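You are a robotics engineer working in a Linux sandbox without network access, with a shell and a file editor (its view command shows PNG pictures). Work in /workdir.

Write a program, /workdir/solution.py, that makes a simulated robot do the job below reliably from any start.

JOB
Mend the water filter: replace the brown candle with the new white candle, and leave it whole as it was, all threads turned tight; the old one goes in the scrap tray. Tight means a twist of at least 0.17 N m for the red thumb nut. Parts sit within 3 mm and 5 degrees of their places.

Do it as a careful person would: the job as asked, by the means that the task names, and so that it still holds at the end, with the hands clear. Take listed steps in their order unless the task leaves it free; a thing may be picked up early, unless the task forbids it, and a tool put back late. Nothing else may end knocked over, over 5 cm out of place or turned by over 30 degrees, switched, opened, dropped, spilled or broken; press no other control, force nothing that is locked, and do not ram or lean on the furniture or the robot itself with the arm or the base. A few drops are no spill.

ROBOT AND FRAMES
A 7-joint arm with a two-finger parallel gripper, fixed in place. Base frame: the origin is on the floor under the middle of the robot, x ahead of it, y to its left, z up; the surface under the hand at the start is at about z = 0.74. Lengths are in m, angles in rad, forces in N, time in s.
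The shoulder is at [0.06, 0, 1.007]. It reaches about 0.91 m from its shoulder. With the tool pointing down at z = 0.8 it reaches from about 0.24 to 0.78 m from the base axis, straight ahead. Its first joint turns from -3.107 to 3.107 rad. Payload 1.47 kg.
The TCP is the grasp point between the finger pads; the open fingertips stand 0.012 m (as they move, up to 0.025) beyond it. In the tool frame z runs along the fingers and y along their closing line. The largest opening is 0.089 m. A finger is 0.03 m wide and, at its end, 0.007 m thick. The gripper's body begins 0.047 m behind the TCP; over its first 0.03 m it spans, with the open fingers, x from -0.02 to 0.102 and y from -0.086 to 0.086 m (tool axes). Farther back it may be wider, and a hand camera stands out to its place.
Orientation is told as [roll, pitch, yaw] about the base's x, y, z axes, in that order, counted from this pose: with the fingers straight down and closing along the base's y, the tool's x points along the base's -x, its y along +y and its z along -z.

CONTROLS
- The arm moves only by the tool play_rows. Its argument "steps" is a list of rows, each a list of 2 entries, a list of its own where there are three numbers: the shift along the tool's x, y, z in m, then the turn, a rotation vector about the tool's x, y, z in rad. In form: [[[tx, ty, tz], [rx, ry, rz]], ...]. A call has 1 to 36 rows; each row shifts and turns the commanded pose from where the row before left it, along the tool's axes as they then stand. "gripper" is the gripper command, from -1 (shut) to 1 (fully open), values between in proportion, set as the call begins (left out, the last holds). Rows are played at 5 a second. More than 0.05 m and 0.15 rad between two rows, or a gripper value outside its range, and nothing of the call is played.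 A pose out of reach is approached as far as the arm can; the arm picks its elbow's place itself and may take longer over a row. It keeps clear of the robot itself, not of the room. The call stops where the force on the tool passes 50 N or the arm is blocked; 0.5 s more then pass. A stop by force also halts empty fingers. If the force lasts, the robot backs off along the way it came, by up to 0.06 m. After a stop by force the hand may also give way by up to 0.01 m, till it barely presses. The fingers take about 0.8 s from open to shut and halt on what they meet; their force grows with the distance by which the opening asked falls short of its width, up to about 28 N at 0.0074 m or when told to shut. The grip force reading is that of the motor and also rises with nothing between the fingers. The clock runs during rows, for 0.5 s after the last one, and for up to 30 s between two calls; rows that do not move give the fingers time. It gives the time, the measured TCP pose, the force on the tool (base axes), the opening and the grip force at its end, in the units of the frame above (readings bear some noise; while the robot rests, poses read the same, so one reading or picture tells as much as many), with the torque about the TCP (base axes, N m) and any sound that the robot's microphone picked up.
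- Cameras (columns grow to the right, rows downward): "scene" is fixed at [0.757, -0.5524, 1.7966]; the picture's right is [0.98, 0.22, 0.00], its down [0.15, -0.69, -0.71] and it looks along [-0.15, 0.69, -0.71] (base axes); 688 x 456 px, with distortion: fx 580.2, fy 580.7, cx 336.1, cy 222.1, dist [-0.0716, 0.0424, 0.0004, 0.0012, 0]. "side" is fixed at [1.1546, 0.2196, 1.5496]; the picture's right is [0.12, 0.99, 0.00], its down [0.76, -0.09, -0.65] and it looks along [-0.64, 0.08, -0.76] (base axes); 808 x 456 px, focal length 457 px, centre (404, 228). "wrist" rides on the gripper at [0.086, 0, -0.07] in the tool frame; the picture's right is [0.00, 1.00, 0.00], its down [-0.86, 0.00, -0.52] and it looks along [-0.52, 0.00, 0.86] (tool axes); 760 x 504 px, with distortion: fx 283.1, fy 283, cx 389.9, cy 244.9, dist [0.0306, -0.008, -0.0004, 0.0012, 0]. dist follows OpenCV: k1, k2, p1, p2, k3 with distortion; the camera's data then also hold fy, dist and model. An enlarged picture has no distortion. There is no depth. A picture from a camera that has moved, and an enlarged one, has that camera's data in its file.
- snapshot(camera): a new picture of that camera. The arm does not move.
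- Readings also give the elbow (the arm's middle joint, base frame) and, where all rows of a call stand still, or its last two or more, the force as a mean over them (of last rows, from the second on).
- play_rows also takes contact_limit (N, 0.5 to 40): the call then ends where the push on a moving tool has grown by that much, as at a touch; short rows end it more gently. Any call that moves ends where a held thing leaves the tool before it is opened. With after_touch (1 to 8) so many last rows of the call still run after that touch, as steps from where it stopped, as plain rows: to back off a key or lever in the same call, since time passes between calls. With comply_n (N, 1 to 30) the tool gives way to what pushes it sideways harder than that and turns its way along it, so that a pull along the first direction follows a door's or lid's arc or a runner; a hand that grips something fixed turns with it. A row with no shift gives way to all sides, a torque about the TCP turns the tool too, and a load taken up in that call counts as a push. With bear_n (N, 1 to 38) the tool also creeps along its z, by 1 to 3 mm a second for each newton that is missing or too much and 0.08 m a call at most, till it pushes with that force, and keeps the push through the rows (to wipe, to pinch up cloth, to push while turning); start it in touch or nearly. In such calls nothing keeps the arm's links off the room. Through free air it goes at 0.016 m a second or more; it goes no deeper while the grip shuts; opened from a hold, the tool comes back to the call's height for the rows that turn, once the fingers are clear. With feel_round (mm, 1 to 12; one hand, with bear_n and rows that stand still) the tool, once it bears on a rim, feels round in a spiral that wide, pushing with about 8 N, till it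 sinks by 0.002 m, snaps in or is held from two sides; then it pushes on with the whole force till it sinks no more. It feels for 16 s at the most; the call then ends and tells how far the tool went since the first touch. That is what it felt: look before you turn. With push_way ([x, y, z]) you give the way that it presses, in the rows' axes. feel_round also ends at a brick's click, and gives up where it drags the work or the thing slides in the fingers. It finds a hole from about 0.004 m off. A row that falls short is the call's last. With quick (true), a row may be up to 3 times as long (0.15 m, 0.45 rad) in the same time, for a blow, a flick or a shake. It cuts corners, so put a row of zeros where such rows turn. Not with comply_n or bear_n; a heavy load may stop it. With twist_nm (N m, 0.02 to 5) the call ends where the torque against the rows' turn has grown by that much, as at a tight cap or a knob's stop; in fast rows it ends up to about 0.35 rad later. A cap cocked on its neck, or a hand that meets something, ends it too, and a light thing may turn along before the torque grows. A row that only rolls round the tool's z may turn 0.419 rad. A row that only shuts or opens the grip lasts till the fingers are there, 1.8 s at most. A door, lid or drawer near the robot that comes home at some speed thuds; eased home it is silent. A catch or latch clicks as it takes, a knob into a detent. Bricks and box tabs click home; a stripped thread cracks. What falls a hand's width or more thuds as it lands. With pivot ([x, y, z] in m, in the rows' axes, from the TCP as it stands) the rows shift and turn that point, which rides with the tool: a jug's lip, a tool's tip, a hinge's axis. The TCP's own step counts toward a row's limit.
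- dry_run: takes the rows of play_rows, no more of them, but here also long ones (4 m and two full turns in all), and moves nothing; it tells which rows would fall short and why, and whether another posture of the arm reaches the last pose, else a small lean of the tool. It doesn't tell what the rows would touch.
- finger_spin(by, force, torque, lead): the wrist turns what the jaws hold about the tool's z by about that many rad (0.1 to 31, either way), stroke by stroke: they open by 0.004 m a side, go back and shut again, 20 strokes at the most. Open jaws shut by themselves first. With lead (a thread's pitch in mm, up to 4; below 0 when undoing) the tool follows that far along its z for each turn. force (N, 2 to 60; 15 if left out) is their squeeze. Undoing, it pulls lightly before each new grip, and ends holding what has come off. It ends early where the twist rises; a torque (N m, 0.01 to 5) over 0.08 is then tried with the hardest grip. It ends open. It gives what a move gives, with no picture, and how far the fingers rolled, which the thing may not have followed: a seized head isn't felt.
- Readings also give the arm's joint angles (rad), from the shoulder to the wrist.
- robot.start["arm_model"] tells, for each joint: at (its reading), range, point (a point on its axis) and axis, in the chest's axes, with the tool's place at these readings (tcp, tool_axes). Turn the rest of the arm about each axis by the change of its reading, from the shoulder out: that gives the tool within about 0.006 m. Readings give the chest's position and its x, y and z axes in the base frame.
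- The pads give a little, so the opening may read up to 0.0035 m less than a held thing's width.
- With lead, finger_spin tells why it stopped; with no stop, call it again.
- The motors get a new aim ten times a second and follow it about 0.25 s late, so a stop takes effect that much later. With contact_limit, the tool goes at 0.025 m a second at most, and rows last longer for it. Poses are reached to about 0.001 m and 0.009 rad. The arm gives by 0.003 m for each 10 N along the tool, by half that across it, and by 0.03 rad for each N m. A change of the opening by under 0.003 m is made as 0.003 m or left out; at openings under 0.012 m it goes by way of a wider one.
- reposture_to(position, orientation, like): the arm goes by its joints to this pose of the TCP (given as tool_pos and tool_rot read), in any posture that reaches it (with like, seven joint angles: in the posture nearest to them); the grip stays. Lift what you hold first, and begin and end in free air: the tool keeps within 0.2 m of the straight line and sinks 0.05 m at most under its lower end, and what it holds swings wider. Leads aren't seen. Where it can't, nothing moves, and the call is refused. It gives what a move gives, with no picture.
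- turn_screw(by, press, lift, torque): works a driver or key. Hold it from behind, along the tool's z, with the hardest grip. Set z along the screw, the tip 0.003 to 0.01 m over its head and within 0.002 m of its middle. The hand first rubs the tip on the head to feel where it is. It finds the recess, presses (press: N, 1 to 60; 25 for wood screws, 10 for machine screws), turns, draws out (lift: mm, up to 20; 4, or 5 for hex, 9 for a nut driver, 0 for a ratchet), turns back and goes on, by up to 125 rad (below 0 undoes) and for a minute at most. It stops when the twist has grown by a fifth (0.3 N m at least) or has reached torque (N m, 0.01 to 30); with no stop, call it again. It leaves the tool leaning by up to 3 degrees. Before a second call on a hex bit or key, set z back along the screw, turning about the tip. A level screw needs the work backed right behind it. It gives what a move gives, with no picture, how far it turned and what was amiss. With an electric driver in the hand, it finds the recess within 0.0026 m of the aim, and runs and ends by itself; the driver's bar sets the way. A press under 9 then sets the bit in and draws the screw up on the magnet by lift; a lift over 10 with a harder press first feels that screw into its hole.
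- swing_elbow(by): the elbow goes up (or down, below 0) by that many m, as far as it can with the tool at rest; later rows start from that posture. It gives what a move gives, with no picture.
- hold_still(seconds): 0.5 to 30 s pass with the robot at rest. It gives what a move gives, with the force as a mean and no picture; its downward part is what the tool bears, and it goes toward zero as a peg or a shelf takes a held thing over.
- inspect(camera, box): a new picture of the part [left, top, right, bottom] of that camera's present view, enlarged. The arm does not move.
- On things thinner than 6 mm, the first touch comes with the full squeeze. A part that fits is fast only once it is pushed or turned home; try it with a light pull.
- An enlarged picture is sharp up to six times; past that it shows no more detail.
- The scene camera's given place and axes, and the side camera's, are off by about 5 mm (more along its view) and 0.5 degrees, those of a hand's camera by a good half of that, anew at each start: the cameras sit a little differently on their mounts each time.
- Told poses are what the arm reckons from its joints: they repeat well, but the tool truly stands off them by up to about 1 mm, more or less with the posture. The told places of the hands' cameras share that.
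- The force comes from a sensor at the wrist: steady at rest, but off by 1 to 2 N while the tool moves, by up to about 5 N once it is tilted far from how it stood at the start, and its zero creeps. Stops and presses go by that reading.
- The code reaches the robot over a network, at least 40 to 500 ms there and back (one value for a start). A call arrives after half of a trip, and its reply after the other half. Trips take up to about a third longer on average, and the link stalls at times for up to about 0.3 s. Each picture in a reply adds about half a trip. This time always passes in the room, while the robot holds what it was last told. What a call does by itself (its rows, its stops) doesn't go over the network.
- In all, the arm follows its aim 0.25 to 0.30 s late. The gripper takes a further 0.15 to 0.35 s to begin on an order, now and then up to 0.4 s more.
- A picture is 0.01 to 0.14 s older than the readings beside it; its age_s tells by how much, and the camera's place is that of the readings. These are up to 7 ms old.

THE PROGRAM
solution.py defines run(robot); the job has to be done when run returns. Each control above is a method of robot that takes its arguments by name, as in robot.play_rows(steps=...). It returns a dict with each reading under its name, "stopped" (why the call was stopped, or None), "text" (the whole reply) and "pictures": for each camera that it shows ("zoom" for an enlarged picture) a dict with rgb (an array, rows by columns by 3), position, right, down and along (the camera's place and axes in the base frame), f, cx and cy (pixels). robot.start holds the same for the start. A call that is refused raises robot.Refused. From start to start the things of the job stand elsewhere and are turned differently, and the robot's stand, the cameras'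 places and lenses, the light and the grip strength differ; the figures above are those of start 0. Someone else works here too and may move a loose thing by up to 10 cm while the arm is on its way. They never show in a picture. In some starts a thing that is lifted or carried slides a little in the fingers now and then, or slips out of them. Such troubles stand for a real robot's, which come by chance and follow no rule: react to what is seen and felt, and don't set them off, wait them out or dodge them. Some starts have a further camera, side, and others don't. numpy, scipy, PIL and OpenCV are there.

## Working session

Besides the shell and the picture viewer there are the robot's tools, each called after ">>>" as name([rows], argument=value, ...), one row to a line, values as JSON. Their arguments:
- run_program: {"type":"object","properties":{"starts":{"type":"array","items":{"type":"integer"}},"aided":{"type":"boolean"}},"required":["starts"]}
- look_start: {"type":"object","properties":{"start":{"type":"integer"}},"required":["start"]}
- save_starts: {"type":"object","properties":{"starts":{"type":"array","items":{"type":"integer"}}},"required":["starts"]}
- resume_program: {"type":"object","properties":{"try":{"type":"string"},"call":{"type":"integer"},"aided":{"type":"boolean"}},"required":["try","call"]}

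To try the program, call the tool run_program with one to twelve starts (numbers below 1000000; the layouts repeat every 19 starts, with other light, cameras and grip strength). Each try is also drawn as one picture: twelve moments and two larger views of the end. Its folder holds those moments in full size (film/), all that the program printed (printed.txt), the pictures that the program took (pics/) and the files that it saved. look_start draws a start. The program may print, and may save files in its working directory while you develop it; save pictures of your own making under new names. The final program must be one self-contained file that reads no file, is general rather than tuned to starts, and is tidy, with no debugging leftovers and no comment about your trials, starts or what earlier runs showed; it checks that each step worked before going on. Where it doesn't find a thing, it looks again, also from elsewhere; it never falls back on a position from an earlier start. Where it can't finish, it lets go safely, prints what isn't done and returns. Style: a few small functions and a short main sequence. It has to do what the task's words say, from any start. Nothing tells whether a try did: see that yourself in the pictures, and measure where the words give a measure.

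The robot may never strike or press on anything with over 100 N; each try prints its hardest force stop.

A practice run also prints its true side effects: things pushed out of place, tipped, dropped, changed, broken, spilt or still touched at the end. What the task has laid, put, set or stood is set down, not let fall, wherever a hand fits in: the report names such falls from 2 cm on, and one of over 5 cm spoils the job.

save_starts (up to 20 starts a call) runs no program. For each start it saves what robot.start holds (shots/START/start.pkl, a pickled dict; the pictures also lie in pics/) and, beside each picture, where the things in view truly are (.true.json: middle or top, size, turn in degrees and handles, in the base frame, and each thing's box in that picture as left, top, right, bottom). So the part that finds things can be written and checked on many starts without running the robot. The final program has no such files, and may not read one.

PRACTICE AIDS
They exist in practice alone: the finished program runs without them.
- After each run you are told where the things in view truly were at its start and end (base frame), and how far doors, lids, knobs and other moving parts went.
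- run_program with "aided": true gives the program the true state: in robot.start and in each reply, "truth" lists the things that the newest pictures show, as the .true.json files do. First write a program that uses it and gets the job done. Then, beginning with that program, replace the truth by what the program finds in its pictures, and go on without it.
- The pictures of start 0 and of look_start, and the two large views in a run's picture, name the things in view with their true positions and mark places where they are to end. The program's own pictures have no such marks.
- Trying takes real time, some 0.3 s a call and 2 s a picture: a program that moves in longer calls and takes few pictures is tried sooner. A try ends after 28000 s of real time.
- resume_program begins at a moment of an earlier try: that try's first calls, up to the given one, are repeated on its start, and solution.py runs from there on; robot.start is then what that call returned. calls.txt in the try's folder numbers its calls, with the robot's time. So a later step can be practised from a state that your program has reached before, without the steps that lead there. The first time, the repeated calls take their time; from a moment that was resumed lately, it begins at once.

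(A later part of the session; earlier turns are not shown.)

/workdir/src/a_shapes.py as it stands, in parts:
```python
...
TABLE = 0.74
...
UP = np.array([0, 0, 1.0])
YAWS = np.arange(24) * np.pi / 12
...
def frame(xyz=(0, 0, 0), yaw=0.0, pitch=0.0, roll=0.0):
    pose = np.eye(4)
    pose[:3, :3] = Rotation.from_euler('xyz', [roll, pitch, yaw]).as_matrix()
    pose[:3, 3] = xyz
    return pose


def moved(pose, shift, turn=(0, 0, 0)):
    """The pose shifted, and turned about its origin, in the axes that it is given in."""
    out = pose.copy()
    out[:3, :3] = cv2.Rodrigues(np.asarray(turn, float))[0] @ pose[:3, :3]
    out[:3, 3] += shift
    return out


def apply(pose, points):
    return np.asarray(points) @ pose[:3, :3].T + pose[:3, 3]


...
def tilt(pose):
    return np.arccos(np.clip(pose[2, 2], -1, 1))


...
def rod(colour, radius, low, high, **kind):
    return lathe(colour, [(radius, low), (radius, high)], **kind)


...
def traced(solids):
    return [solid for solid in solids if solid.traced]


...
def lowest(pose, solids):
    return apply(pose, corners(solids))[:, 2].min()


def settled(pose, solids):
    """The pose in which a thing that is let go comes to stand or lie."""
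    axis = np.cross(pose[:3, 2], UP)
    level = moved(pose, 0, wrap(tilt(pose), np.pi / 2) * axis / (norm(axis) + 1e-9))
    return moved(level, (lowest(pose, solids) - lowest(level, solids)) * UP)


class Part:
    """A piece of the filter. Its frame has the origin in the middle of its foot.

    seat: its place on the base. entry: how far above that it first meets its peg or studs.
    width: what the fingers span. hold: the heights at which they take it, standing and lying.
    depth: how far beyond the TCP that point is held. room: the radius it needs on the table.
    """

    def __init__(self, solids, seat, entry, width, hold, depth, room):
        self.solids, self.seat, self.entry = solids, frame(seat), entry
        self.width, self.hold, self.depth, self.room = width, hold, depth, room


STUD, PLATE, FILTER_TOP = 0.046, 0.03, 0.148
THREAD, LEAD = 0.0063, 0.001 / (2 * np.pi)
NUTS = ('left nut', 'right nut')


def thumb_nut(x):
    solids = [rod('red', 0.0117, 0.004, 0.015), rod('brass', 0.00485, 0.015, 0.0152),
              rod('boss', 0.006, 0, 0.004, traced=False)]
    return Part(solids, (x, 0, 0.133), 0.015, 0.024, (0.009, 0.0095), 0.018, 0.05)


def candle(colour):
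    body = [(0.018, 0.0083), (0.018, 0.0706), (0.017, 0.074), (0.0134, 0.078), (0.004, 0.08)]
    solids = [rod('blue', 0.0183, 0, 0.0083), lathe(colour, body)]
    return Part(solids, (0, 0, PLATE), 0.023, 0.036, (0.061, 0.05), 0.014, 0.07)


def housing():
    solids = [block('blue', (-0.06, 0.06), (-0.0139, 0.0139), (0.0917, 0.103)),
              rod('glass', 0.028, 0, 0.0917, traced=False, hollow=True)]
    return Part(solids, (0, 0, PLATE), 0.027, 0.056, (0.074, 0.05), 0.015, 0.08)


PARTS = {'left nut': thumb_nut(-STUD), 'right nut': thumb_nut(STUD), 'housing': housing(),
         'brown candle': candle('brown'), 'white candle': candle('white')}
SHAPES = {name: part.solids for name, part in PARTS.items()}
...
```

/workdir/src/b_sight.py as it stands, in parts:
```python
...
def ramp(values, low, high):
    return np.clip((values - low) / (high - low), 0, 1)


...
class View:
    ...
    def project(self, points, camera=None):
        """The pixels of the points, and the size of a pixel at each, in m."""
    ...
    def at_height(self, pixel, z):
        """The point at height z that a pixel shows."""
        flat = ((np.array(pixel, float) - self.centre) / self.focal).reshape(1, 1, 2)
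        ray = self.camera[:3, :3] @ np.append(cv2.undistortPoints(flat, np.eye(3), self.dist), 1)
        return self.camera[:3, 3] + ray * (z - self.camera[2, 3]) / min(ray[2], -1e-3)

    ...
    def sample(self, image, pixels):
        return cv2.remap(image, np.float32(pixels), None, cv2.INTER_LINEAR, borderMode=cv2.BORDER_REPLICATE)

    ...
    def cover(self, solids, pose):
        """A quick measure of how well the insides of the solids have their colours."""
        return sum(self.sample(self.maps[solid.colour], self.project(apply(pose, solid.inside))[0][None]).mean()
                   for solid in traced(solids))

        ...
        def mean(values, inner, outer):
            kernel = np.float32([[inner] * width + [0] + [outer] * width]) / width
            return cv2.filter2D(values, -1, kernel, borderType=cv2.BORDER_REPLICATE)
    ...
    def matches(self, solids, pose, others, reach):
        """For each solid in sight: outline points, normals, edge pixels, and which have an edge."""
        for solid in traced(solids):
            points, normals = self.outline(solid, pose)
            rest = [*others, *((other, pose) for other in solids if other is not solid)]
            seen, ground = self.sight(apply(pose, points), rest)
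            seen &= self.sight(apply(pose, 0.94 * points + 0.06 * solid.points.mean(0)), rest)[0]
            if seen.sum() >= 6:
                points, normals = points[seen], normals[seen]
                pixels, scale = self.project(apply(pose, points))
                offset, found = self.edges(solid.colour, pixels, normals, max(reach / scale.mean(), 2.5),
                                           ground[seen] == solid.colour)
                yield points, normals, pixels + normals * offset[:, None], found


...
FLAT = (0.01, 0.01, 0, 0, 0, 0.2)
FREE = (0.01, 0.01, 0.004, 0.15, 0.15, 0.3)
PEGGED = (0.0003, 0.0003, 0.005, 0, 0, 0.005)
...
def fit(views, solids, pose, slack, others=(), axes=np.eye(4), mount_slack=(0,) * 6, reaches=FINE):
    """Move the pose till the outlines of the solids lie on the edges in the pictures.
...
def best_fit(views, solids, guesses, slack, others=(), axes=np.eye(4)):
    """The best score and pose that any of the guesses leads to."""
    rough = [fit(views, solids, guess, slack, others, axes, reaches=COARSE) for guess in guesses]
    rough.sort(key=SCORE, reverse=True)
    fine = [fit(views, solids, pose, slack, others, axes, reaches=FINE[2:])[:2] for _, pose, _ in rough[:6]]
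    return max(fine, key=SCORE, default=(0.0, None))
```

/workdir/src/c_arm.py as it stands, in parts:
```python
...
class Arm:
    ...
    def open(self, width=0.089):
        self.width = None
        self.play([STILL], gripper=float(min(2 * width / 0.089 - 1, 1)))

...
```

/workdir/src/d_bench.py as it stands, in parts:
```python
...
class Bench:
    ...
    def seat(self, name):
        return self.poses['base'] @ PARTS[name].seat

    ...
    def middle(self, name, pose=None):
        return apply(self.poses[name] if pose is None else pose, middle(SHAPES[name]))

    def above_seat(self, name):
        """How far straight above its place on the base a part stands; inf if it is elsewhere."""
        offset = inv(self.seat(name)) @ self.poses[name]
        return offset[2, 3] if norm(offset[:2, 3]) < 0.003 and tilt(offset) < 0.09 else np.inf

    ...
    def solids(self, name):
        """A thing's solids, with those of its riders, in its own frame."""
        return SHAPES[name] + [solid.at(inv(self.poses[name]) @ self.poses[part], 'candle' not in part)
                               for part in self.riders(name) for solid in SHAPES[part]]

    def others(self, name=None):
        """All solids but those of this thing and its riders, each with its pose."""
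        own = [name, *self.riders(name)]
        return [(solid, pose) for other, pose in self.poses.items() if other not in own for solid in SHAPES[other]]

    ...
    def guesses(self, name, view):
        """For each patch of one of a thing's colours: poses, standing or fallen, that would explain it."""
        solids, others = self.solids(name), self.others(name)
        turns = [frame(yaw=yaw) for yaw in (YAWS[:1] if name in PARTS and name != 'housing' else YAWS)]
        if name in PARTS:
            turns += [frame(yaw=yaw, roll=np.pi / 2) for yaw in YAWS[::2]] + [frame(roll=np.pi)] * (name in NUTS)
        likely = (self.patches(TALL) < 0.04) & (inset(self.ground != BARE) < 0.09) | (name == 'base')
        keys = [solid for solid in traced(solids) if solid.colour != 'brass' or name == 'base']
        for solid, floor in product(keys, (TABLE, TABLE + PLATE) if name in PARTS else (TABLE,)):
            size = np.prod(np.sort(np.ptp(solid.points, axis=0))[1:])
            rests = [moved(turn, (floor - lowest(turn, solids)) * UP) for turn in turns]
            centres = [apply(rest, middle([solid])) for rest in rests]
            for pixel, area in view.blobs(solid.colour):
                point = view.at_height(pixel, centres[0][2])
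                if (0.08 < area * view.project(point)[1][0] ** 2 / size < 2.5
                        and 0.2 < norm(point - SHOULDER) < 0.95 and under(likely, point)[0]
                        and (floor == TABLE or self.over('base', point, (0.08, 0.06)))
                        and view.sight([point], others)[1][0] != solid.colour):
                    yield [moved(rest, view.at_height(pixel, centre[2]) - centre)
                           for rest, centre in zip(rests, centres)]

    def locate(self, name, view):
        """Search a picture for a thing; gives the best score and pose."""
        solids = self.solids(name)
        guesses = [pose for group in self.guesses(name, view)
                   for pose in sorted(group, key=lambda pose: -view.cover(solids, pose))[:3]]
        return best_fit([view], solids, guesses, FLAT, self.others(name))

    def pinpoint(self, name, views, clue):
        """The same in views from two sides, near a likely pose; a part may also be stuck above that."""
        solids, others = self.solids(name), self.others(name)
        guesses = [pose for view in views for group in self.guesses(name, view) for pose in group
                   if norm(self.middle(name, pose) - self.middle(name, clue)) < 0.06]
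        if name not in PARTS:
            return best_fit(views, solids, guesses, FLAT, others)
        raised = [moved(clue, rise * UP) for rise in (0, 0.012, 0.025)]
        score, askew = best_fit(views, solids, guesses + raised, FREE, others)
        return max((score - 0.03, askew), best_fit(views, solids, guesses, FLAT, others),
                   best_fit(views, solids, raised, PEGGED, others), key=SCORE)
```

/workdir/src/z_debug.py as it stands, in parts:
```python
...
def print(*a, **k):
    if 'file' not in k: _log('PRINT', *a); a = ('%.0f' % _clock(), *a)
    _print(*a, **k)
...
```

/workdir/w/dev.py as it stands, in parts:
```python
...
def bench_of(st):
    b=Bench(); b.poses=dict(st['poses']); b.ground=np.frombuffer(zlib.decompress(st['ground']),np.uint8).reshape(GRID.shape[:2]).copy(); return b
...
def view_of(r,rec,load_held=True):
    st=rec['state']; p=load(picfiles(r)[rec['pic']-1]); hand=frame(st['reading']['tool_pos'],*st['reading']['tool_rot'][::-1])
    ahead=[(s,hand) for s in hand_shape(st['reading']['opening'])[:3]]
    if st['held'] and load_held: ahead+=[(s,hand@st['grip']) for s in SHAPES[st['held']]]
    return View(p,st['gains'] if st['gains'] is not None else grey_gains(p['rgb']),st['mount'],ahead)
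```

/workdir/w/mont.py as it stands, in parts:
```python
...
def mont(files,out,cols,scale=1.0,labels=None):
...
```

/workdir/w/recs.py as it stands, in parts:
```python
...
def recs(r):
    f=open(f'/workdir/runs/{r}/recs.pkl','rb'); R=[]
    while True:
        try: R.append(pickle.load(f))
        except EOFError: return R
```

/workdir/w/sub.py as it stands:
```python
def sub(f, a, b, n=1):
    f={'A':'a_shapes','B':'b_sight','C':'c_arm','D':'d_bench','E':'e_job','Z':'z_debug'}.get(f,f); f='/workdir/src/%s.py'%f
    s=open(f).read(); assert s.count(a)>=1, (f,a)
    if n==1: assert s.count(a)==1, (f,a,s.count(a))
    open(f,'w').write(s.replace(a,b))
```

```bash
cd /workdir && cat w/recs.py w/mont.py && grep -h "INJECT nut\|INJECT housing" runs/017_*/log.txt | cut -c1-260; cat > w/t10.py <<'EOF'
exec(open('/workdir/w/dev.py').read())
for s in (0,1,2,3,4,5,8,9):
    r=f'017_start{s}'
    for rec in recs(r):
        if rec['kind']!='pic': continue
        names=[n for _,n in rec['chain'] if n]
        T=[t for t in rec['truth'] if 'nut' in t['name'] and t.get('tilt',0)>20]
        if T and names and 'nut' in names[0] and any(c=='close_up' for c,_ in rec['chain']):
            print(r,rec['pic'],[c for c,_ in rec['chain'][:4]],T[0].get('centre'),T[0].get('tilt'),T[0].get('size'))
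EOF
python3 w/t10.py | head -70
```

```text
import pickle
def recs(r):
    f=open(f'/workdir/runs/{r}/recs.pkl','rb'); R=[]
    while True:
        try: R.append(pickle.load(f))
        except EOFError: return R
import sys
from PIL import Image, ImageDraw
def mont(files,out,cols,scale=1.0,labels=None):
    ims=[Image.open(f).convert('RGB') if isinstance(f,str) else Image.fromarray(f) for f in files]
    ims=[i.resize((int(i.width*scale),int(i.height*scale)),Image.LANCZOS) for i in ims]
    w=max(i.width for i in ims);h=max(i.height for i in ims)
    rows=(len(ims)+cols-1)//cols
    M=Image.new('RGB',(w*cols,h*rows))
    for k,i in enumerate(ims):
        M.paste(i,((k%cols)*w,(k//cols)*h))
        lab=labels[k] if labels else (files[k][-34:] if isinstance(files[k],str) else str(k))
        ImageDraw.Draw(M).text(((k%cols)*w+3,(k//cols)*h+3),lab,fill=(255,255,0))
    M.save(out)
if __name__=='__main__':
    mont(sys.argv[4:],sys.argv[1],int(sys.argv[2]),float(sys.argv[3]))
 166.3    INJECT nut high [0.492 0.284 0.935] [('red thumb nut', [0.49, 0.286, 0.747], 0), ('red thumb nut', [0.646, 0.258, 0.88], 0)]
 341.3    INJECT housing topple [0.654 0.127 0.999] [('filter housing', [0.696, 0.119, 0.768], 90)]
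 173.3    INJECT nut high [0.648 0.092 0.935] [('red thumb nut', [0.648, 0.093, 0.747], 0), ('red thumb nut', [0.606, 0.16, 0.88], 0)]
 382.3    INJECT housing topple [0.428 0.26  0.998] [('filter housing', [0.369, 0.235, 0.768], 90)]
 190.8    INJECT nut high [0.479 0.32  0.935] [('red thumb nut', [0.35, 0.379, 0.752], 90), ('red thumb nut', [0.653, 0.299, 0.88], 0)]
 910.5    INJECT housing topple [0.6   0.152 0.998] [('filter housing', [0.605, 0.149, 0.783], 71)]
 160.7    INJECT nut high [0.46  0.148 0.935] [('red thumb nut', [0.459, 0.149, 0.747], 0), ('red thumb nut', [0.613, 0.134, 0.88], 0)]
 346.6    INJECT housing topple [0.445 0.248 0.997] [('filter housing', [0.438, 0.254, 0.784], 70)]
 167.2    INJECT nut high [0.548 0.196 0.934] [('red thumb nut', [0.548, 0.196, 0.747], 0), ('red thumb nut', [0.504, 0.269, 0.88], 0)]
 364.9    INJECT housing topple [0.329 0.376 0.998] [('filter housing', [0.356, 0.422, 0.768], 90)]
 360.5    INJECT nut side [0.311 0.497 0.934] [('red thumb nut', [0.472, 0.449, 0.747], 0), ('red thumb nut', [0.328, 0.467, 0.747], 180)]
 618.9    INJECT housing high [0.376 0.368 0.999] [('filter housing', [0.377, 0.369, 0.791], 0)]
 788.5    INJECT housing over base [0.532 0.317 0.999] [('filter housing', [0.534, 0.32, 0.821], 0)]
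 160.8    INJECT nut high [0.444 0.324 0.935] [('red thumb nut', [0.442, 0.331, 0.747], 0), ('red thumb nut', [0.602, 0.251, 0.88], 0)]
 349.3    INJECT housing topple [0.376 0.441 0.997] [('filter housing', [0.334, 0.403, 0.768], 90)]
 738.0    INJECT nut over base [0.573 0.295 0.934] [('red thumb nut', [0.531, 0.309, 0.886], 0), ('red thumb nut', [0.445, 0.447, 0.747], 180), ('peanut bag', [0.946, 0.523, 0.902], 0)]
 177.6    INJECT nut high [0.417 0.376 0.935] [('red thumb nut', [0.448, 0.535, 0.747], 0), ('red thumb nut', [0.577, 0.302, 0.88], 0)]
 381.0    INJECT housing topple [0.34  0.467 0.997] [('filter housing', [0.351, 0.455, 0.783], 71)]
017_start2 20 ['close_up', 'search', 'g', 'find'] [0.35, 0.379, 0.752] 90 [0.024, 0.024, 0.015]
017_start2 21 ['close_up', 'search', 'g', 'find'] [0.35, 0.379, 0.752] 90 [0.024, 0.024, 0.015]
017_start2 22 ['close_up', 'glance', 'reach_for', 'pick'] [0.35, 0.379, 0.752] 90 [0.024, 0.024, 0.015]
017_start2 25 ['close_up', 'glance', 'find', 'until'] [0.602, 0.199, 0.752] 90 [0.024, 0.024, 0.015]
017_start2 27 ['close_up', 'search', 'g', 'find'] [0.602, 0.199, 0.752] 90 [0.024, 0.024, 0.015]
017_start2 28 ['close_up', 'search', 'g', 'find'] [0.602, 0.199, 0.752] 90 [0.024, 0.024, 0.015]
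017_start2 29 ['close_up', 'glance', 'reach_for', 'pick'] [0.602, 0.199, 0.752] 90 [0.024, 0.024, 0.015]
017_start2 32 ['close_up', 'glance', 'find', 'until'] [0.599, 0.211, 0.752] 90 [0.024, 0.024, 0.015]
017_start2 33 ['close_up', 'glance', 'reach_for', 'pick'] [0.56, 0.158, 0.752] 90 [0.024, 0.024, 0.015]
017_start2 34 ['close_up', 'glance', 'find', 'until'] [0.56, 0.158, 0.752] 90 [0.024, 0.024, 0.015]
017_start2 36 ['close_up', 'search', 'g', 'find'] [0.56, 0.158, 0.752] 90 [0.024, 0.024, 0.015]
017_start2 37 ['close_up', 'search', 'g', 'find'] [0.56, 0.158, 0.752] 90 [0.024, 0.024, 0.015]
017_start2 39 ['close_up', 'search', 'g', 'find'] [0.56, 0.158, 0.752] 90 [0.024, 0.024, 0.015]
017_start2 40 ['close_up', 'search', 'g', 'find'] [0.56, 0.158, 0.752] 90 [0.024, 0.024, 0.015]
017_start2 42 ['close_up', 'search', 'g', 'find'] [0.56, 0.158, 0.752] 90 [0.024, 0.024, 0.015]
017_start2 43 ['close_up', 'search', 'g', 'find'] [0.56, 0.158, 0.752] 90 [0.024, 0.024, 0.015]
017_start2 46 ['close_up', 'search', 'g', 'find'] [0.56, 0.158, 0.752] 90 [0.024, 0.024, 0.015]
017_start2 47 ['close_up', 'search', 'g', 'find'] [0.56, 0.158, 0.752] 90 [0.024, 0.024, 0.015]
017_start2 49 ['close_up', 'search', 'g', 'find'] [0.56, 0.158, 0.752] 90 [0.024, 0.024, 0.015]
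017_start2 50 ['close_up', 'search', 'g', 'find'] [0.56, 0.158, 0.752] 90 [0.024, 0.024, 0.015]
017_start2 52 ['close_up', 'search', 'g', 'find'] [0.56, 0.158, 0.752] 90 [0.024, 0.024, 0.015]
017_start2 53 ['close_up', 'search', 'g', 'find'] [0.56, 0.158, 0.752] 90 [0.024, 0.024, 0.015]
017_start2 55 ['close_up', 'search', 'g', 'find'] [0.56, 0.158, 0.752] 90 [0.024, 0.024, 0.015]
017_start2 56 ['close_up', 'search', 'g', 'find'] [0.56, 0.158, 0.752] 90 [0.024, 0.024, 0.015]
017_start2 58 ['close_up', 'search', 'g', 'find'] [0.56, 0.158, 0.752] 90 [0.024, 0.024, 0.015]
017_start2 59 ['close_up', 'search', 'g', 'find'] [0.56, 0.158, 0.752] 90 [0.024, 0.024, 0.015]
017_start2 61 ['close_up', 'search', 'g', 'find'] [0.56, 0.158, 0.752] 90 [0.024, 0.024, 0.015]
017_start2 62 ['close_up', 'search', 'g', 'find'] [0.56, 0.158, 0.752] 90 [0.024, 0.024, 0.015]
017_start2 64 ['close_up', 'search', 'g', 'find'] [0.56, 0.158, 0.752] 90 [0.024, 0.024, 0.015]
017_start2 65 ['close_up', 'search', 'g', 'find'] [0.56, 0.158, 0.752] 90 [0.024, 0.024, 0.015]
017_start2 66 ['close_up', 'glance', 'reach_for', 'pick'] [0.56, 0.158, 0.752] 90 [0.024, 0.024, 0.015]
017_start2 67 ['close_up', 'glance', 'find', 'until'] [0.56, 0.158, 0.752] 90 [0.024, 0.024, 0.015]
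017_start2 68 ['close_up', 'glance', 'reach_for', 'pick'] [0.56, 0.158, 0.752] 90 [0.024, 0.024, 0.015]
017_start2 69 ['close_up', 'glance', 'find', 'until'] [0.56, 0.158, 0.752] 90 [0.024, 0.024, 0.015]
017_start2 70 ['close_up', 'glance', 'reach_for', 'pick'] [0.56, 0.158, 0.752] 90 [0.024, 0.024, 0.015]
017_start2 71 ['close_up', 'glance', 'find', 'until'] [0.56, 0.158, 0.752] 90 [0.024, 0.024, 0.015]
017_start2 72 ['close_up', 'glance', 'reach_for', 'pick'] [0.56, 0.158, 0.752] 90 [0.024, 0.024, 0.015]
017_start2 73 ['close_up', 'glance', 'find', 'until'] [0.56, 0.158, 0.752] 90 [0.024, 0.024, 0.015]
017_start2 74 ['close_up', 'glance', 'reach_for', 'pick'] [0.56, 0.158, 0.752] 90 [0.024, 0.024, 0.015]
017_start5 23 ['close_up', 'search', 'g', 'find'] [0.328, 0.467, 0.747] 180 [0.024, 0.024, 0.015]
017_start5 24 ['close_up', 'search', 'g', 'find'] [0.328, 0.467, 0.747] 180 [0.024, 0.024, 0.015]
017_start5 25 ['close_up', 'glance', 'reach_for', 'pick'] [0.328, 0.467, 0.747] 180 [0.024, 0.024, 0.015]
017_start5 26 ['close_up', 'glance', 'find', 'until'] [0.328, 0.467, 0.747] 180 [0.024, 0.024, 0.015]
017_start5 27 ['close_up', 'glance', 'reach_for', 'pick'] [0.328, 0.467, 0.747] 180 [0.024, 0.024, 0.015]
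017_start5 30 ['close_up', 'glance', 'find', 'until'] [0.313, 0.489, 0.752] 90 [0.024, 0.024, 0.015]
017_start5 31 ['close_up', 'glance', 'reach_for', 'pick'] [0.313, 0.489, 0.752] 90 [0.024, 0.024, 0.015]
017_start5 34 ['close_up', 'glance', 'find', 'until'] [0.316, 0.497, 0.752] 90 [0.024, 0.024, 0.015]
017_start5 35 ['close_up', 'glance', 'reach_for', 'pick'] [0.316, 0.497, 0.752] 90 [0.024, 0.024, 0.015]
017_start8 82 ['close_up', 'search', 'g', 'find'] [0.445, 0.447, 0.747] 180 [0.024, 0.024, 0.015]
017_start8 83 ['close_up', 'search', 'g', 'find'] [0.445, 0.447, 0.747] 180 [0.024, 0.024, 0.015]
017_start8 84 ['close_up', 'glance', 'reach_for', 'pick'] [0.445, 0.447, 0.747] 180 [0.024, 0.024, 0.015]
017_start8 85 ['close_up', 'glance', 'find', 'until'] [0.445, 0.447, 0.747] 180 [0.024, 0.024, 0.015]
017_start8 86 ['close_up', 'glance', 'reach_for', 'pick'] [0.445, 0.447, 0.747] 180 [0.024, 0.024, 0.015]
017_start8 87 ['close_up', 'glance', 'find', 'until'] [0.445, 0.447, 0.747] 180 [0.024, 0.024, 0.015]
017_start8 88 ['close_up', 'glance', 'reach_for', 'pick'] [0.445, 0.447, 0.747] 180 [0.024, 0.024, 0.015]
017_start8 89 ['close_up', 'glance', 'find', 'until'] [0.445, 0.447, 0.747] 180 [0.024, 0.024, 0.015]
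017_start8 90 ['close_up', 'glance', 'reach_for', 'pick'] [0.445, 0.447, 0.747] 180 [0.024, 0.024, 0.015]
017_start8 91 ['close_up', 'glance', 'find', 'until'] [0.445, 0.447, 0.747] 180 [0.024, 0.024, 0.015]
017_start8 92 ['close_up', 'glance', 'reach_for', 'pick'] [0.445, 0.447, 0.747] 180 [0.024, 0.024, 0.015]
017_start8 93 ['close_up', 'glance', 'find', 'until'] [0.445, 0.447, 0.747] 180 [0.024, 0.024, 0.015]
017_start8 94 ['close_up', 'glance', 'reach_for', 'pick'] [0.445, 0.447, 0.747] 180 [0.024, 0.024, 0.015]
017_start8 95 ['close_up', 'glance', 'find', 'until'] [0.445, 0.447, 0.747] 180 [0.024, 0.024, 0.015]
017_start8 96 ['close_up', 'glance', 'reach_for', 'pick'] [0.445, 0.447, 0.747] 180 [0.024, 0.024, 0.015]
017_start8 97 ['close_up', 'glance', 'find', 'until'] [0.445, 0.447, 0.747] 180 [0.024, 0.024, 0.015]
017_start8 98 ['close_up', 'glance', 'reach_for', 'pick'] [0.445, 0.447, 0.747] 180 [0.024, 0.024, 0.015]
017_start8 99 ['close_up', 'glance', 'find', 'until'] [0.445, 0.447, 0.747] 180 [0.024, 0.024, 0.015]
017_start8 100 ['close_up', 'glance', 'reach_for', 'pick'] [0.445, 0.447, 0.747] 180 [0.024, 0.024, 0.015]
```

```bash
cd /workdir && cat > w/t11.py <<'EOF'
exec(open('/workdir/w/dev.py').read())
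sel=[('017_start2',22),('017_start2',29),('017_start2',33),('017_start2',66),('017_start5',25),('017_start5',31),('017_start5',35),('017_start8',84)]
ims=[]
for r,p in sel:
    rec=[x for x in recs(r) if x['kind']=='pic' and x['pic']==p][0]
    v=view_of(r,rec); T=[t for t in rec['truth'] if 'nut' in t['name'] and t.get('tilt',0)>20][0]
    print(r,p,{k:T[k] for k in T if k not in('box','name')})
    c,sc=v.project([T['centre']]); h=int(0.02/sc[0]); u,w=c[0].astype(int)
    im=np.clip(v.rgb,0,255).astype(np.uint8)[max(w-h,0):w+h,max(u-h,0):u+h]
    ims.append(cv2.resize(im,(300,300),interpolation=cv2.INTER_CUBIC))
mont(ims,'w/m.png',4)
EOF
python3 w/t11.py
```

```text
017_start2 22 {'centre': [0.35, 0.379, 0.752], 'size': [0.024, 0.024, 0.015], 'yaw': -26.0, 'tilt': 90, 'foot_top_z': [0.736, 0.768]}
017_start2 29 {'centre': [0.602, 0.199, 0.752], 'size': [0.024, 0.024, 0.015], 'yaw': 124.0, 'tilt': 90, 'foot_top_z': [0.739, 0.765]}
017_start2 33 {'centre': [0.56, 0.158, 0.752], 'size': [0.024, 0.024, 0.015], 'yaw': -35.0, 'tilt': 90, 'foot_top_z': [0.736, 0.768]}
017_start2 66 {'centre': [0.56, 0.158, 0.752], 'size': [0.024, 0.024, 0.015], 'yaw': -35.0, 'tilt': 90, 'foot_top_z': [0.736, 0.768]}
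017_start5 25 {'centre': [0.328, 0.467, 0.747], 'size': [0.024, 0.024, 0.015], 'yaw': -132.0, 'tilt': 180, 'foot_top_z': [0.74, 0.755]}
017_start5 31 {'centre': [0.313, 0.489, 0.752], 'size': [0.024, 0.024, 0.015], 'yaw': 120.0, 'tilt': 90, 'foot_top_z': [0.737, 0.767]}
017_start5 35 {'centre': [0.316, 0.497, 0.752], 'size': [0.024, 0.024, 0.015], 'yaw': -120.0, 'tilt': 90, 'foot_top_z': [0.737, 0.766]}
017_start8 84 {'centre': [0.445, 0.447, 0.747], 'size': [0.024, 0.024, 0.015], 'yaw': -48.0, 'tilt': 180, 'foot_top_z': [0.74, 0.755]}
```

View /workdir/w/m.png

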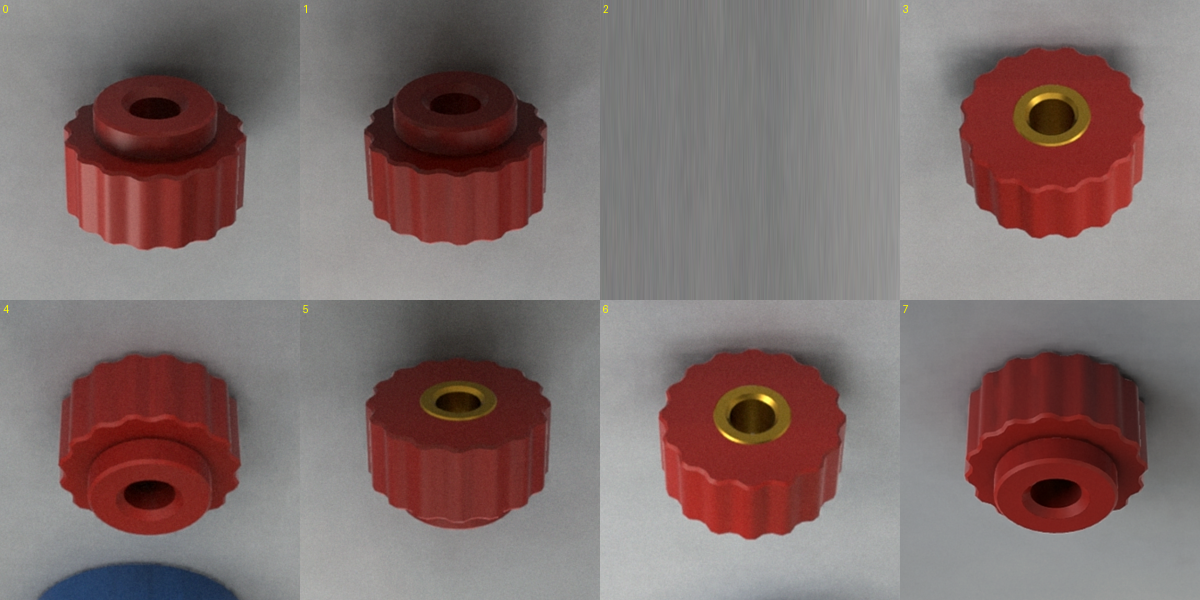

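```bash
cd /workdir && cat > w/t12.py <<'EOF'
exec(open('/workdir/w/dev.py').read())
ims=[];lab=[]
for s in (0,1,2,3,4,8,9):
    r=f'017_start{s}'; k=0
    for rec in recs(r):
        if rec['kind']!='pic': continue
        T=[t for t in rec['truth'] if 'housing' in t['name'] and t.get('tilt',0)>20]
        ch=[c for c,_ in rec['chain']]
        if T and ch[:2]==['close_up','search'] and k<1:
            v=view_of(r,rec); k+=1; ims.append(cv2.resize(np.clip(v.rgb,0,255).astype(np.uint8),(450,300),interpolation=cv2.INTER_AREA)); lab.append(f'{r} {rec["pic"]} {T[0]["tilt"]}')
            print(r,rec['pic'],{k:T[0][k] for k in T[0] if k not in('box','name')})
mont(ims[:6],'w/m.png',3,labels=lab)
EOF
python3 w/t12.py; ls runs/015_start104; cat runs/015_start10[0-7]/printed.txt | cut -c1-150
```

```text
017_start0 32 {'centre': [0.696, 0.119, 0.768], 'size': [0.12, 0.056, 0.103], 'yaw': -145.0, 'tilt': 90, 'foot_top_z': [0.732, 0.803]}
017_start1 32 {'centre': [0.369, 0.235, 0.768], 'size': [0.12, 0.056, 0.103], 'yaw': 33.0, 'tilt': 90, 'foot_top_z': [0.732, 0.803]}
017_start2 94 {'centre': [0.605, 0.149, 0.783], 'size': [0.12, 0.056, 0.103], 'yaw': -46.0, 'tilt': 71, 'foot_top_z': [0.71, 0.857]}
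017_start3 34 {'centre': [0.438, 0.254, 0.784], 'size': [0.12, 0.056, 0.103], 'yaw': -71.0, 'tilt': 70, 'foot_top_z': [0.705, 0.862]}
017_start4 32 {'centre': [0.356, 0.422, 0.768], 'size': [0.12, 0.056, 0.103], 'yaw': -106.0, 'tilt': 90, 'foot_top_z': [0.732, 0.803]}
017_start8 33 {'centre': [0.334, 0.403, 0.768], 'size': [0.12, 0.056, 0.103], 'yaw': 11.0, 'tilt': 90, 'foot_top_z': [0.732, 0.803]}
017_start9 34 {'centre': [0.351, 0.455, 0.783], 'size': [0.12, 0.056, 0.103], 'yaw': -40.0, 'tilt': 71, 'foot_top_z': [0.71, 0.857]}
calls.txt
d001_blue+brass+16.jpg
d002_blue+brass+16.jpg
d003_blue+brass+16.jpg
d004_black.jpg
d005_black.jpg
d006_black.jpg
d007_blue+white.jpg
d008_blue+white.jpg
d009_blue+white.jpg
d010_blue+brass+16.jpg
d011_red+brass.jpg
d012_red+brass.jpg
d013_red+brass.jpg
d014_red+brass.jpg
d015_red+brass.jpg
d016_red+brass.jpg
d017_red+brass.jpg
d018_red+brass.jpg
d019_red+brass.jpg
d020_red+brass.jpg
d021_red+brass.jpg
d022_red+brass.jpg
d023_red+brass.jpg
d024_red+brass.jpg
d025_red+brass.jpg
d026_red+brass.jpg
d027_red+brass.jpg
d028_red+brass.jpg
d029_red+brass.jpg
d030_red+brass.jpg
d031_red+brass.jpg
d032_red+brass.jpg
d033_red+brass.jpg
d034_red+brass.jpg
d035_red+brass.jpg
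d036_red+brass.jpg
d037_red+brass.jpg
d038_red+brass.jpg
d039_red+brass.jpg
d040_red+brass.jpg
d041_red+brass.jpg
film
film.png
log.txt
pics
printed.txt
recs.pkl
solution.py
915 The filter is mended.
409 The brown candle: it slipped in the fingers. Trying again.
987 The filter is mended.
1070 The filter is mended.
459 The housing: it is no longer where it was. Trying again.
948 The filter is mended.
156 The left nut: it slipped in the fingers. Trying again.
309 Stopped: the left nut is nowhere to be seen. Not done: take off the left nut, take off the right nut, take off the housing, put the brown candle i
891 The filter is mended.
526 The right nut: it is no longer where it was. Trying again.
884 The filter is mended.
982 The filter is mended.
```

View /workdir/w/m.png

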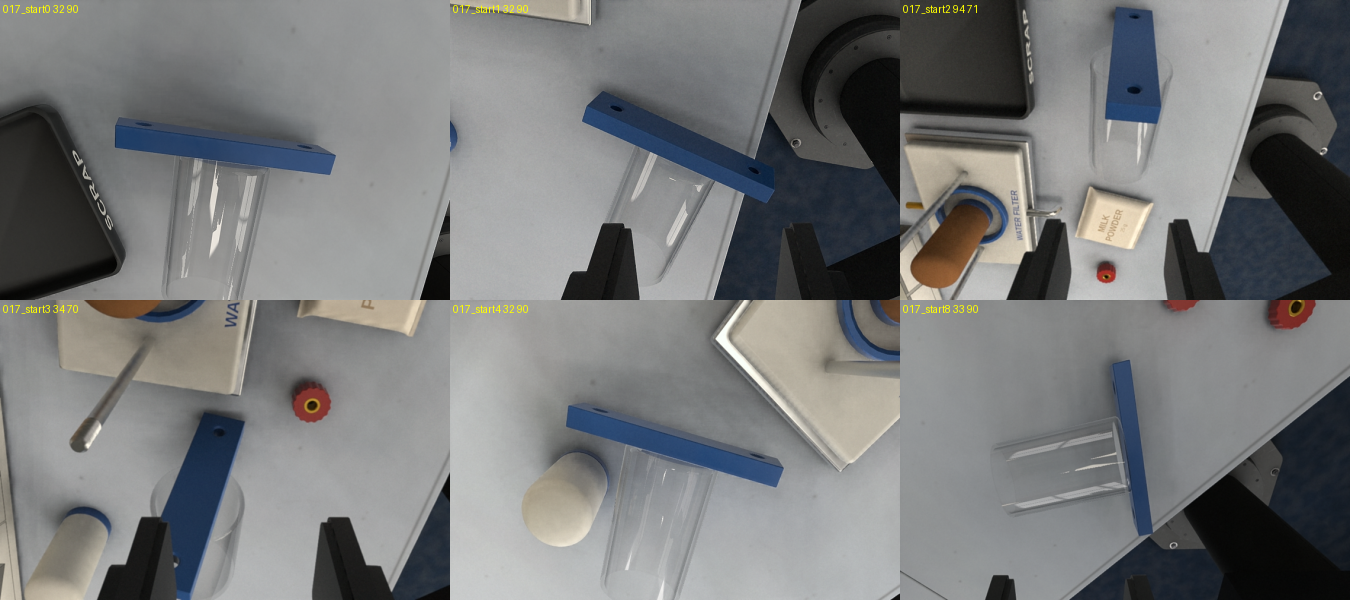

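```bash
cd /workdir && cp -r src src_bak2 && cat > w/t13.py <<'EOF'
import sys
exec(open('/workdir/w/dev.py').read())
from collections import defaultdict
from multiprocessing import Pool
def job(r):
    out=[]; R=[x for x in recs(r) if x['kind']=='pic']; seen=defaultdict(int)
    for i,rec in enumerate(R):
        ch=[c for c,_ in rec['chain']]; names=[n for _,n in rec['chain'] if n]; st=rec['state']
        def err(pose):
            c=apply(pose,(0,0,0.0075)); T=min((t for t in rec['truth'] if 'red thumb' in t['name']),key=lambda t:norm(c-t['centre']),default=None)
            return ((c-T['centre'])*1000,T['tilt']) if T else (np.full(3,np.nan),-1)
        if ch[:2]==['close_up','glance'] and 'nut' in names[0]:
            name=names[0]; b=bench_of(st); v=view_of(r,rec); pose=b.poses[name]
            peg=b.above_seat(name)<0.03
            if not peg: pose=settled(pose,SHAPES[name]); pose=moved(pose,(TABLE-lowest(pose,SHAPES[name]))*UP)
            sc,p,_=fit([v],b.solids(name),pose,PEGGED if peg else FLAT,b.others(name)); e,t=err(p)
            out.append(('glance peg' if peg else f'glance {t}',r,rec['pic'],sc,e,np.degrees(tilt(p))))
        if ch[:2]==['close_up','search'] and 'nut' in names[0] and i+1<len(R) and [c for c,_ in R[i+1]['chain']][:2]==['close_up','search']:
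            name=names[0]; b=bench_of(st); vs=[view_of(r,rec),view_of(r,R[i+1])]
            T=[t for t in rec['truth'] if 'red thumb' in t['name'] and not any(norm(b.middle(n)-t['centre'])<0.004 for n in NUTS if n!=name and n in b.poses)]
            if not T: continue
            key=tuple(T[0]['centre']); seen[key]+=1
            if seen[key]>3: continue
            sc,p=b.pinpoint(name,vs,frame(np.array(T[0]['centre'])+[0.003,-0.002,-0.007])); e,t=err(p)
            out.append((f'pin {t}',r,rec['pic'],sc,e,np.degrees(tilt(p))))
        if ch[0]=='check_grip' and 'nut' in st['held']:
            hand=frame(st['reading']['tool_pos'],*st['reading']['tool_rot'][::-1]); b=bench_of(st); v=view_of(r,rec,False); g=st['grip']
            guesses=[hand@frame(-d*UP,pitch=s)@g for d in (0,0.012,0.028) for s in (0,-0.25,0.25)]
            sc,p=best_fit([v],SHAPES[st['held']],guesses,(0.002,0.001,0.005,0.005,0.1,0.03),b.others(),hand); e,t=err(p)
            out.append((f'grip {round(t/90)*90}',r,rec['pic'],sc,e,np.degrees(tilt(p))-t))
    return out
if __name__=='__main__':
    with Pool(8) as P: O=sum(P.map(job,[f'017_start{s}' for s in (0,1,2,3,4,5,8,9)]),[])
    G=defaultdict(list)
    for o in O: G[o[0]].append(o)
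    for k in sorted(G):
        L=G[k]; s=np.array([o[3] for o in L]); e=np.array([o[4] for o in L]); t=np.array([o[5] for o in L])
        print('%-12s n%3d score min %.2f med %.2f  err mean'%(k,len(L),s.min(),np.median(s)),np.nanmean(e,0).round(1),'max',np.nanmax(abs(e),0).round(1),'tilt',t.min().round(),t.max().round(), [(o[1][4:],o[2],round(o[3],2)) for o in sorted(L,key=lambda o:o[3])[:2]])
EOF
nproc; export OMP_NUM_THREADS=1 OPENBLAS_NUM_THREADS=1; time python3 w/t13.py
python3 - <<'EOF'
exec(open('/workdir/w/sub.py').read())
sub('A',"""rod('brass', 0.00485, 0.015, 0.0152),
              rod('boss', 0.006, 0, 0.004, traced=False)]""","""rod('brass', 0.00485, 0.015, 0.0152), rod('red', 0.0079, 0, 0.004)]""")
sub('B',"""            if seen.sum() >= 6:
                points, normals = points[seen], normals[seen]
                pixels, scale = self.project(apply(pose, points))
""","""            pixels, scale = self.project(apply(pose, points))
            if seen.sum() >= 6 and min(cv2.minAreaRect(np.float32(pixels))[1]) * scale.mean() > 0.003:
                points, normals, pixels = points[seen], normals[seen], pixels[seen]
""")
EOF
python3 w/t13.py
```

```text
2
glance 0     n 18 score min 0.83 med 0.88  err mean [-0.3  0.2  0.5] max [1.1 1.4 0.5] tilt 0.0 0.0 [('start4', 24, np.float64(0.83)), ('start3', 24, np.float64(0.85))]
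glance 180   n 20 score min 0.72 med 0.80  err mean [0.3 0.5 0.7] max [0.8 1.  0.7] tilt 180.0 180.0 [('start5', 26, np.float64(0.72)), ('start8', 91, np.float64(0.77))]
glance 90    n 19 score min 0.00 med 0.75  err mean [ 4.3  5.8 -0.3] max [39.7 53.7  0.3] tilt 90.0 90.0 [('start2', 33, np.float64(0.0)), ('start2', 34, np.float64(0.0))]
glance peg   n 35 score min 0.90 med 0.93  err mean [0.1 0.1 0.5] max [1.6 1.5 1.4] tilt 0.0 0.0 [('start3', 20, np.float64(0.9)), ('start0', 20, np.float64(0.91))]
grip 0       n 20 score min 0.79 med 0.90  err mean [ 1.1 -0.1 -0.7] max [2.6 0.9 1.2] tilt -1.0 1.0 [('start5', 77, np.float64(0.79)), ('start5', 71, np.float64(0.8))]
grip 180     n  1 score min 0.63 med 0.63  err mean [ 6.5  0.  -8.7] max [6.5 0.  8.7] tilt -3.0 -3.0 [('start5', 29, np.float64(0.63))]
grip 90      n  5 score min 0.43 med 0.76  err mean [ 0.9 -0.9 -4.2] max [2.6 2.6 6.9] tilt -28.0 1.0 [('start2', 31, np.float64(0.43)), ('start2', 24, np.float64(0.45))]
pin 0        n  6 score min 0.78 med 0.80  err mean [ 0.2  0.1 -1.4] max [1.8 0.9 1.5] tilt 0.0 0.0 [('start1', 17, np.float64(0.78)), ('start3', 17, np.float64(0.79))]
pin 180      n  2 score min 0.67 med 0.68  err mean [ 0.3 -0.2 -1.7] max [0.5 0.7 1.7] tilt 171.0 174.0 [('start8', 82, np.float64(0.67)), ('start5', 23, np.float64(0.69))]
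pin 90       n  5 score min 0.45 med 0.53  err mean [ 0.5 -0.4 -0.7] max [0.7 1.1 1.6] tilt 85.0 90.0 [('start2', 39, np.float64(0.45)), ('start2', 42, np.float64(0.45))]
glance 0     n 18 score min 0.83 med 0.88  err mean [-0.3  0.2  0.5] max [1.1 1.4 0.5] tilt 0.0 0.0 [('start4', 24, np.float64(0.83)), ('start3', 24, np.float64(0.85))]
glance 180   n 20 score min 0.81 med 0.90  err mean [0.2 0.6 0.7] max [0.7 1.  0.7] tilt 180.0 180.0 [('start8', 91, np.float64(0.81)), ('start5', 26, np.float64(0.84))]
glance 90    n 19 score min 0.00 med 0.89  err mean [ 4.3  5.8 -0.3] max [39.7 53.7  0.3] tilt 90.0 90.0 [('start2', 33, np.float64(0.0)), ('start2', 34, np.float64(0.0))]
glance peg   n 35 score min 0.90 med 0.93  err mean [0.1 0.1 0.5] max [1.6 1.5 1.4] tilt 0.0 0.0 [('start3', 20, np.float64(0.9)), ('start0', 20, np.float64(0.91))]
grip 0       n 20 score min 0.79 med 0.90  err mean [ 1.1 -0.  -0.6] max [2.5 0.9 1.4] tilt -1.0 1.0 [('start5', 77, np.float64(0.79)), ('start5', 71, np.float64(0.8))]
grip 180     n  1 score min 0.68 med 0.68  err mean [ 2.2 -0.4 -3.1] max [2.2 0.4 3.1] tilt -7.0 -7.0 [('start5', 29, np.float64(0.68))]
grip 90      n  5 score min 0.70 med 0.76  err mean [ 0.7 -0.4 -3.2] max [3.7 2.4 8.3] tilt -20.0 14.0 [('start2', 31, np.float64(0.7)), ('start2', 24, np.float64(0.75))]
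pin 0        n  6 score min 0.78 med 0.80  err mean [ 0.2  0.1 -1.4] max [1.8 0.9 1.5] tilt 0.0 0.0 [('start1', 17, np.float64(0.78)), ('start3', 17, np.float64(0.79))]
pin 180      n  2 score min 0.71 med 0.71  err mean [0.2 0.3 0.7] max [0.4 0.9 0.7] tilt 180.0 180.0 [('start5', 23, np.float64(0.71)), ('start8', 82, np.float64(0.71))]
pin 90       n  5 score min 0.76 med 0.81  err mean [ 0.2 -0.5 -1.8] max [0.4 1.4 2.5] tilt 83.0 90.0 [('start2', 27, np.float64(0.76)), ('start2', 39, np.float64(0.79))]
real	0m30.062s
user	0m49.071s
sys	0m0.602s
```

```bash
cd /workdir && python3 - <<'EOF'
exec(open('/workdir/w/sub.py').read())
sub('A',"""    depth: how far beyond the TCP that point is held. room: the radius it needs on the table.
    \"\"\"

    def __init__(self, solids, seat, entry, width, hold, depth, room):
        self.solids, self.seat, self.entry = solids, frame(seat), entry
        self.width, self.hold, self.depth, self.room = width, hold, depth, room
""","""    depth: how far beyond the TCP that point is held. room: the radius it needs on the table.
    rests: the ways in which it can stand or lie.
    \"\"\"

    def __init__(self, solids, seat, entry, width, hold, depth, room, rests):
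        self.solids, self.seat, self.entry, self.rests = solids, frame(seat), entry, rests
        self.width, self.hold, self.depth, self.room = width, hold, depth, room
""")
sub('A',"""NUTS = ('left nut', 'right nut')

""","""NUTS = ('left nut', 'right nut')
ON_FOOT, ON_SIDE, ON_HEAD = (frame(roll=roll) for roll in (0, np.pi / 2, np.pi))


def all_round(*turns):
    return [frame(yaw=yaw) @ turn for turn in turns for yaw in YAWS]

""")
sub('A',"(0.009, 0.0095), 0.018, 0.05)","(0.009, 0.0095), 0.018, 0.05,\n                [ON_FOOT, ON_HEAD, *all_round(ON_SIDE)])")
sub('A',"(0.061, 0.05), 0.014, 0.07)","(0.061, 0.05), 0.014, 0.07, [ON_FOOT, *all_round(ON_SIDE)])")
sub('A',"""    return Part(solids, (0, 0, PLATE), 0.027, 0.056, (0.074, 0.05), 0.015, 0.08)""",
"""    rests = all_round(ON_FOOT, ON_SIDE @ frame(yaw=0.24), ON_SIDE @ frame(yaw=-0.24), frame(pitch=1.24))
    return Part(solids, (0, 0, PLATE), 0.027, 0.056, (0.074, 0.05), 0.015, 0.08, rests)""")
sub('D',"""        turns = [frame(yaw=yaw) for yaw in (YAWS[:1] if name in PARTS and name != 'housing' else YAWS)]
        if name in PARTS:
            turns += [frame(yaw=yaw, roll=np.pi / 2) for yaw in YAWS[::2]] + [frame(roll=np.pi)] * (name in NUTS)
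""","""        turns = PARTS[name].rests if name in PARTS else all_round(ON_FOOT)
""")
sub('D',"""        keys = [solid for solid in traced(solids) if solid.colour != 'brass' or name == 'base']
""","""        keys = solids[:1] if name in NUTS else traced(solids)
""")
sub('D',"""                    yield [moved(rest, view.at_height(pixel, centre[2]) - centre)
                           for rest, centre in zip(rests, centres)]
""","""                    poses = [moved(rest, view.at_height(pixel, centre[2]) - centre)
                             for rest, centre in zip(rests, centres)]
                    yield sorted(poses, key=lambda pose: -view.cover(solids, pose))
""")
sub('D',"""        solids = self.solids(name)
        guesses = [pose for group in self.guesses(name, view)
                   for pose in sorted(group, key=lambda pose: -view.cover(solids, pose))[:3]]
        return best_fit([view], solids, guesses, FLAT, self.others(name))
""","""        guesses = [pose for group in self.guesses(name, view) for pose in group[:4]]
        return best_fit([view], self.solids(name), guesses, FLAT, self.others(name))
""")
sub('D',"for group in self.guesses(name, view) for pose in group\n","for group in self.guesses(name, view) for pose in group[:26]\n")
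sub('D',"""        raised = [moved(clue, rise * UP) for rise in (0, 0.012, 0.025)]
        score, askew = best_fit(views, solids, guesses + raised, FREE, others)
        return max((score - 0.03, askew), best_fit""","""        raised = [moved(self.seat(name), rise * UP) for rise in (0, 0.012, 0.025)]
        score, askew = best_fit(views, solids, guesses + raised, FREE, others)
        return max((score - 0.1, askew), best_fit""")
EOF
cat > w/t14.py <<'EOF'
exec(open('/workdir/w/dev.py').read())
from multiprocessing import Pool
def glass(v):
    g=np.log(cv2.GaussianBlur(v.rgb[...,1],(0,0),1.5)+10)
    return ramp(np.hypot(*np.gradient(g)),0.004,0.012)*v.maps['table']
def job(s):
    r=f'017_start{s}'; R=[x for x in recs(r) if x['kind']=='pic']; out=[]; k=0
    for i,rec in enumerate(R[:-1]):
        ch=[c for c,_ in rec['chain']]; T=[t for t in rec['truth'] if 'housing' in t['name'] and t.get('tilt',0)>20]
        if T and ch[:2]==['close_up','search'] and [c for c,_ in R[i+1]['chain']][:2]==['close_up','search'] and k<2:
            k+=1; b=bench_of(rec['state']); b.poses.pop('housing',None); vs=[view_of(r,rec),view_of(r,R[i+1])]; t=time.time()
            vo=view_of(r,R[i-1]); s0,p0=b.locate('housing',vo)
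            sc,p=b.pinpoint('housing',vs,frame(np.array(T[0]['centre'])-[0,0,0.05]))
            flip=p@frame((0,0,2*0.09735),roll=np.pi)
            G=SHAPES['housing'][1]
            cov=[[round(float(v.sample(glass(v),v.project(apply(q,G.inside))[0][None]).mean()),2) for v in vs] for q in (p,flip)]
            cov2=[[round(float(v.sample(cv2.blur(glass(v),(21,21)),v.project(apply(q,G.inside))[0][None]).mean()),2) for v in vs] for q in (p,flip)]
            out.append((r,rec['pic'],round(s0,2),round(sc,2),((b.middle('housing',p)-T[0]['centre'])*1000).round(),T[0]['tilt'],round(np.degrees(tilt(p))),'bar',round(np.degrees(np.arcsin(p[2,0]))),cov,cov2,round(time.time()-t)))
    return out
if __name__=='__main__':
    with Pool(2) as P:
        for o in sum(P.map(job,(0,1,2,3,4,8,9)),[]): print(*o)
EOF
export OMP_NUM_THREADS=1 OPENBLAS_NUM_THREADS=1; python3 w/t14.py; python3 w/t13.py | grep pin
```

```text
017_start0 32 0.81 0.55 [ 0. -1.  3.] 90 96 bar 8 [[0.36, 0.25], [0.09, 0.04]] [[0.38, 0.23], [0.08, 0.03]] 1
017_start0 37 0.77 0.49 [ 1. -2. -1.] 90 92 bar 8 [[0.33, 0.16], [0.11, 0.04]] [[0.41, 0.23], [0.09, 0.04]] 1
017_start1 32 0.8 0.81 [-1.  0. -2.] 90 90 bar -8 [[0.13, 0.3], [0.11, 0.11]] [[0.15, 0.36], [0.11, 0.1]] 1
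017_start2 94 0.49 0.63 [ 1. -0.  1.] 71 71 bar -71 [[0.14, 0.28], [0.19, 0.03]] [[0.2, 0.3], [0.46, 0.02]] 1
017_start3 34 0.68 0.73 [-1. -1. -1.] 70 71 bar -67 [[0.07, 0.14], [0.23, 0.24]] [[0.12, 0.14], [0.17, 0.23]] 2
017_start3 44 0.76 0.67 [0. 1. 1.] 71 71 bar -71 [[0.09, 0.09], [0.2, 0.18]] [[0.11, 0.13], [0.24, 0.22]] 2
017_start4 32 0.86 0.65 [ 0. -1. -2.] 90 90 bar -8 [[0.23, 0.22], [0.13, 0.35]] [[0.21, 0.19], [0.16, 0.33]] 1
017_start8 33 0.76 0.6 [ 1. -1. -4.] 90 89 bar -8 [[0.31, 0.39], [0.06, 0.06]] [[0.29, 0.37], [0.05, 0.07]] 2
017_start9 34 0.81 0.22 [46. 11. 11.] 71 60 bar -14 [[0.0, 0.09], [0.02, 0.05]] [[0.02, 0.09], [0.47, 0.22]] 1
017_start9 40 0.44 0.75 [-0.  0.  1.] 71 71 bar -71 [[0.14, 0.23], [0.16, 0.48]] [[0.13, 0.25], [0.17, 0.5]] 2
pin 0        n  6 score min 0.70 med 0.73  err mean [ 0.1  0.1 -0.2] max [1.1 0.9 1.5] tilt 0.0 6.0 [('start0', 17, np.float64(0.7)), ('start8', 18, np.float64(0.71))]
pin 180      n  2 score min 0.70 med 0.70  err mean [0.2 0.4 0.7] max [0.4 1.  0.7] tilt 180.0 180.0 [('start8', 82, np.float64(0.7)), ('start5', 23, np.float64(0.71))]
pin 90       n  5 score min 0.73 med 0.74  err mean [ 0.3 -0.5 -1. ] max [0.5 1.2 2.4] tilt 87.0 90.0 [('start2', 27, np.float64(0.73)), ('start2', 39, np.float64(0.73))]
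```

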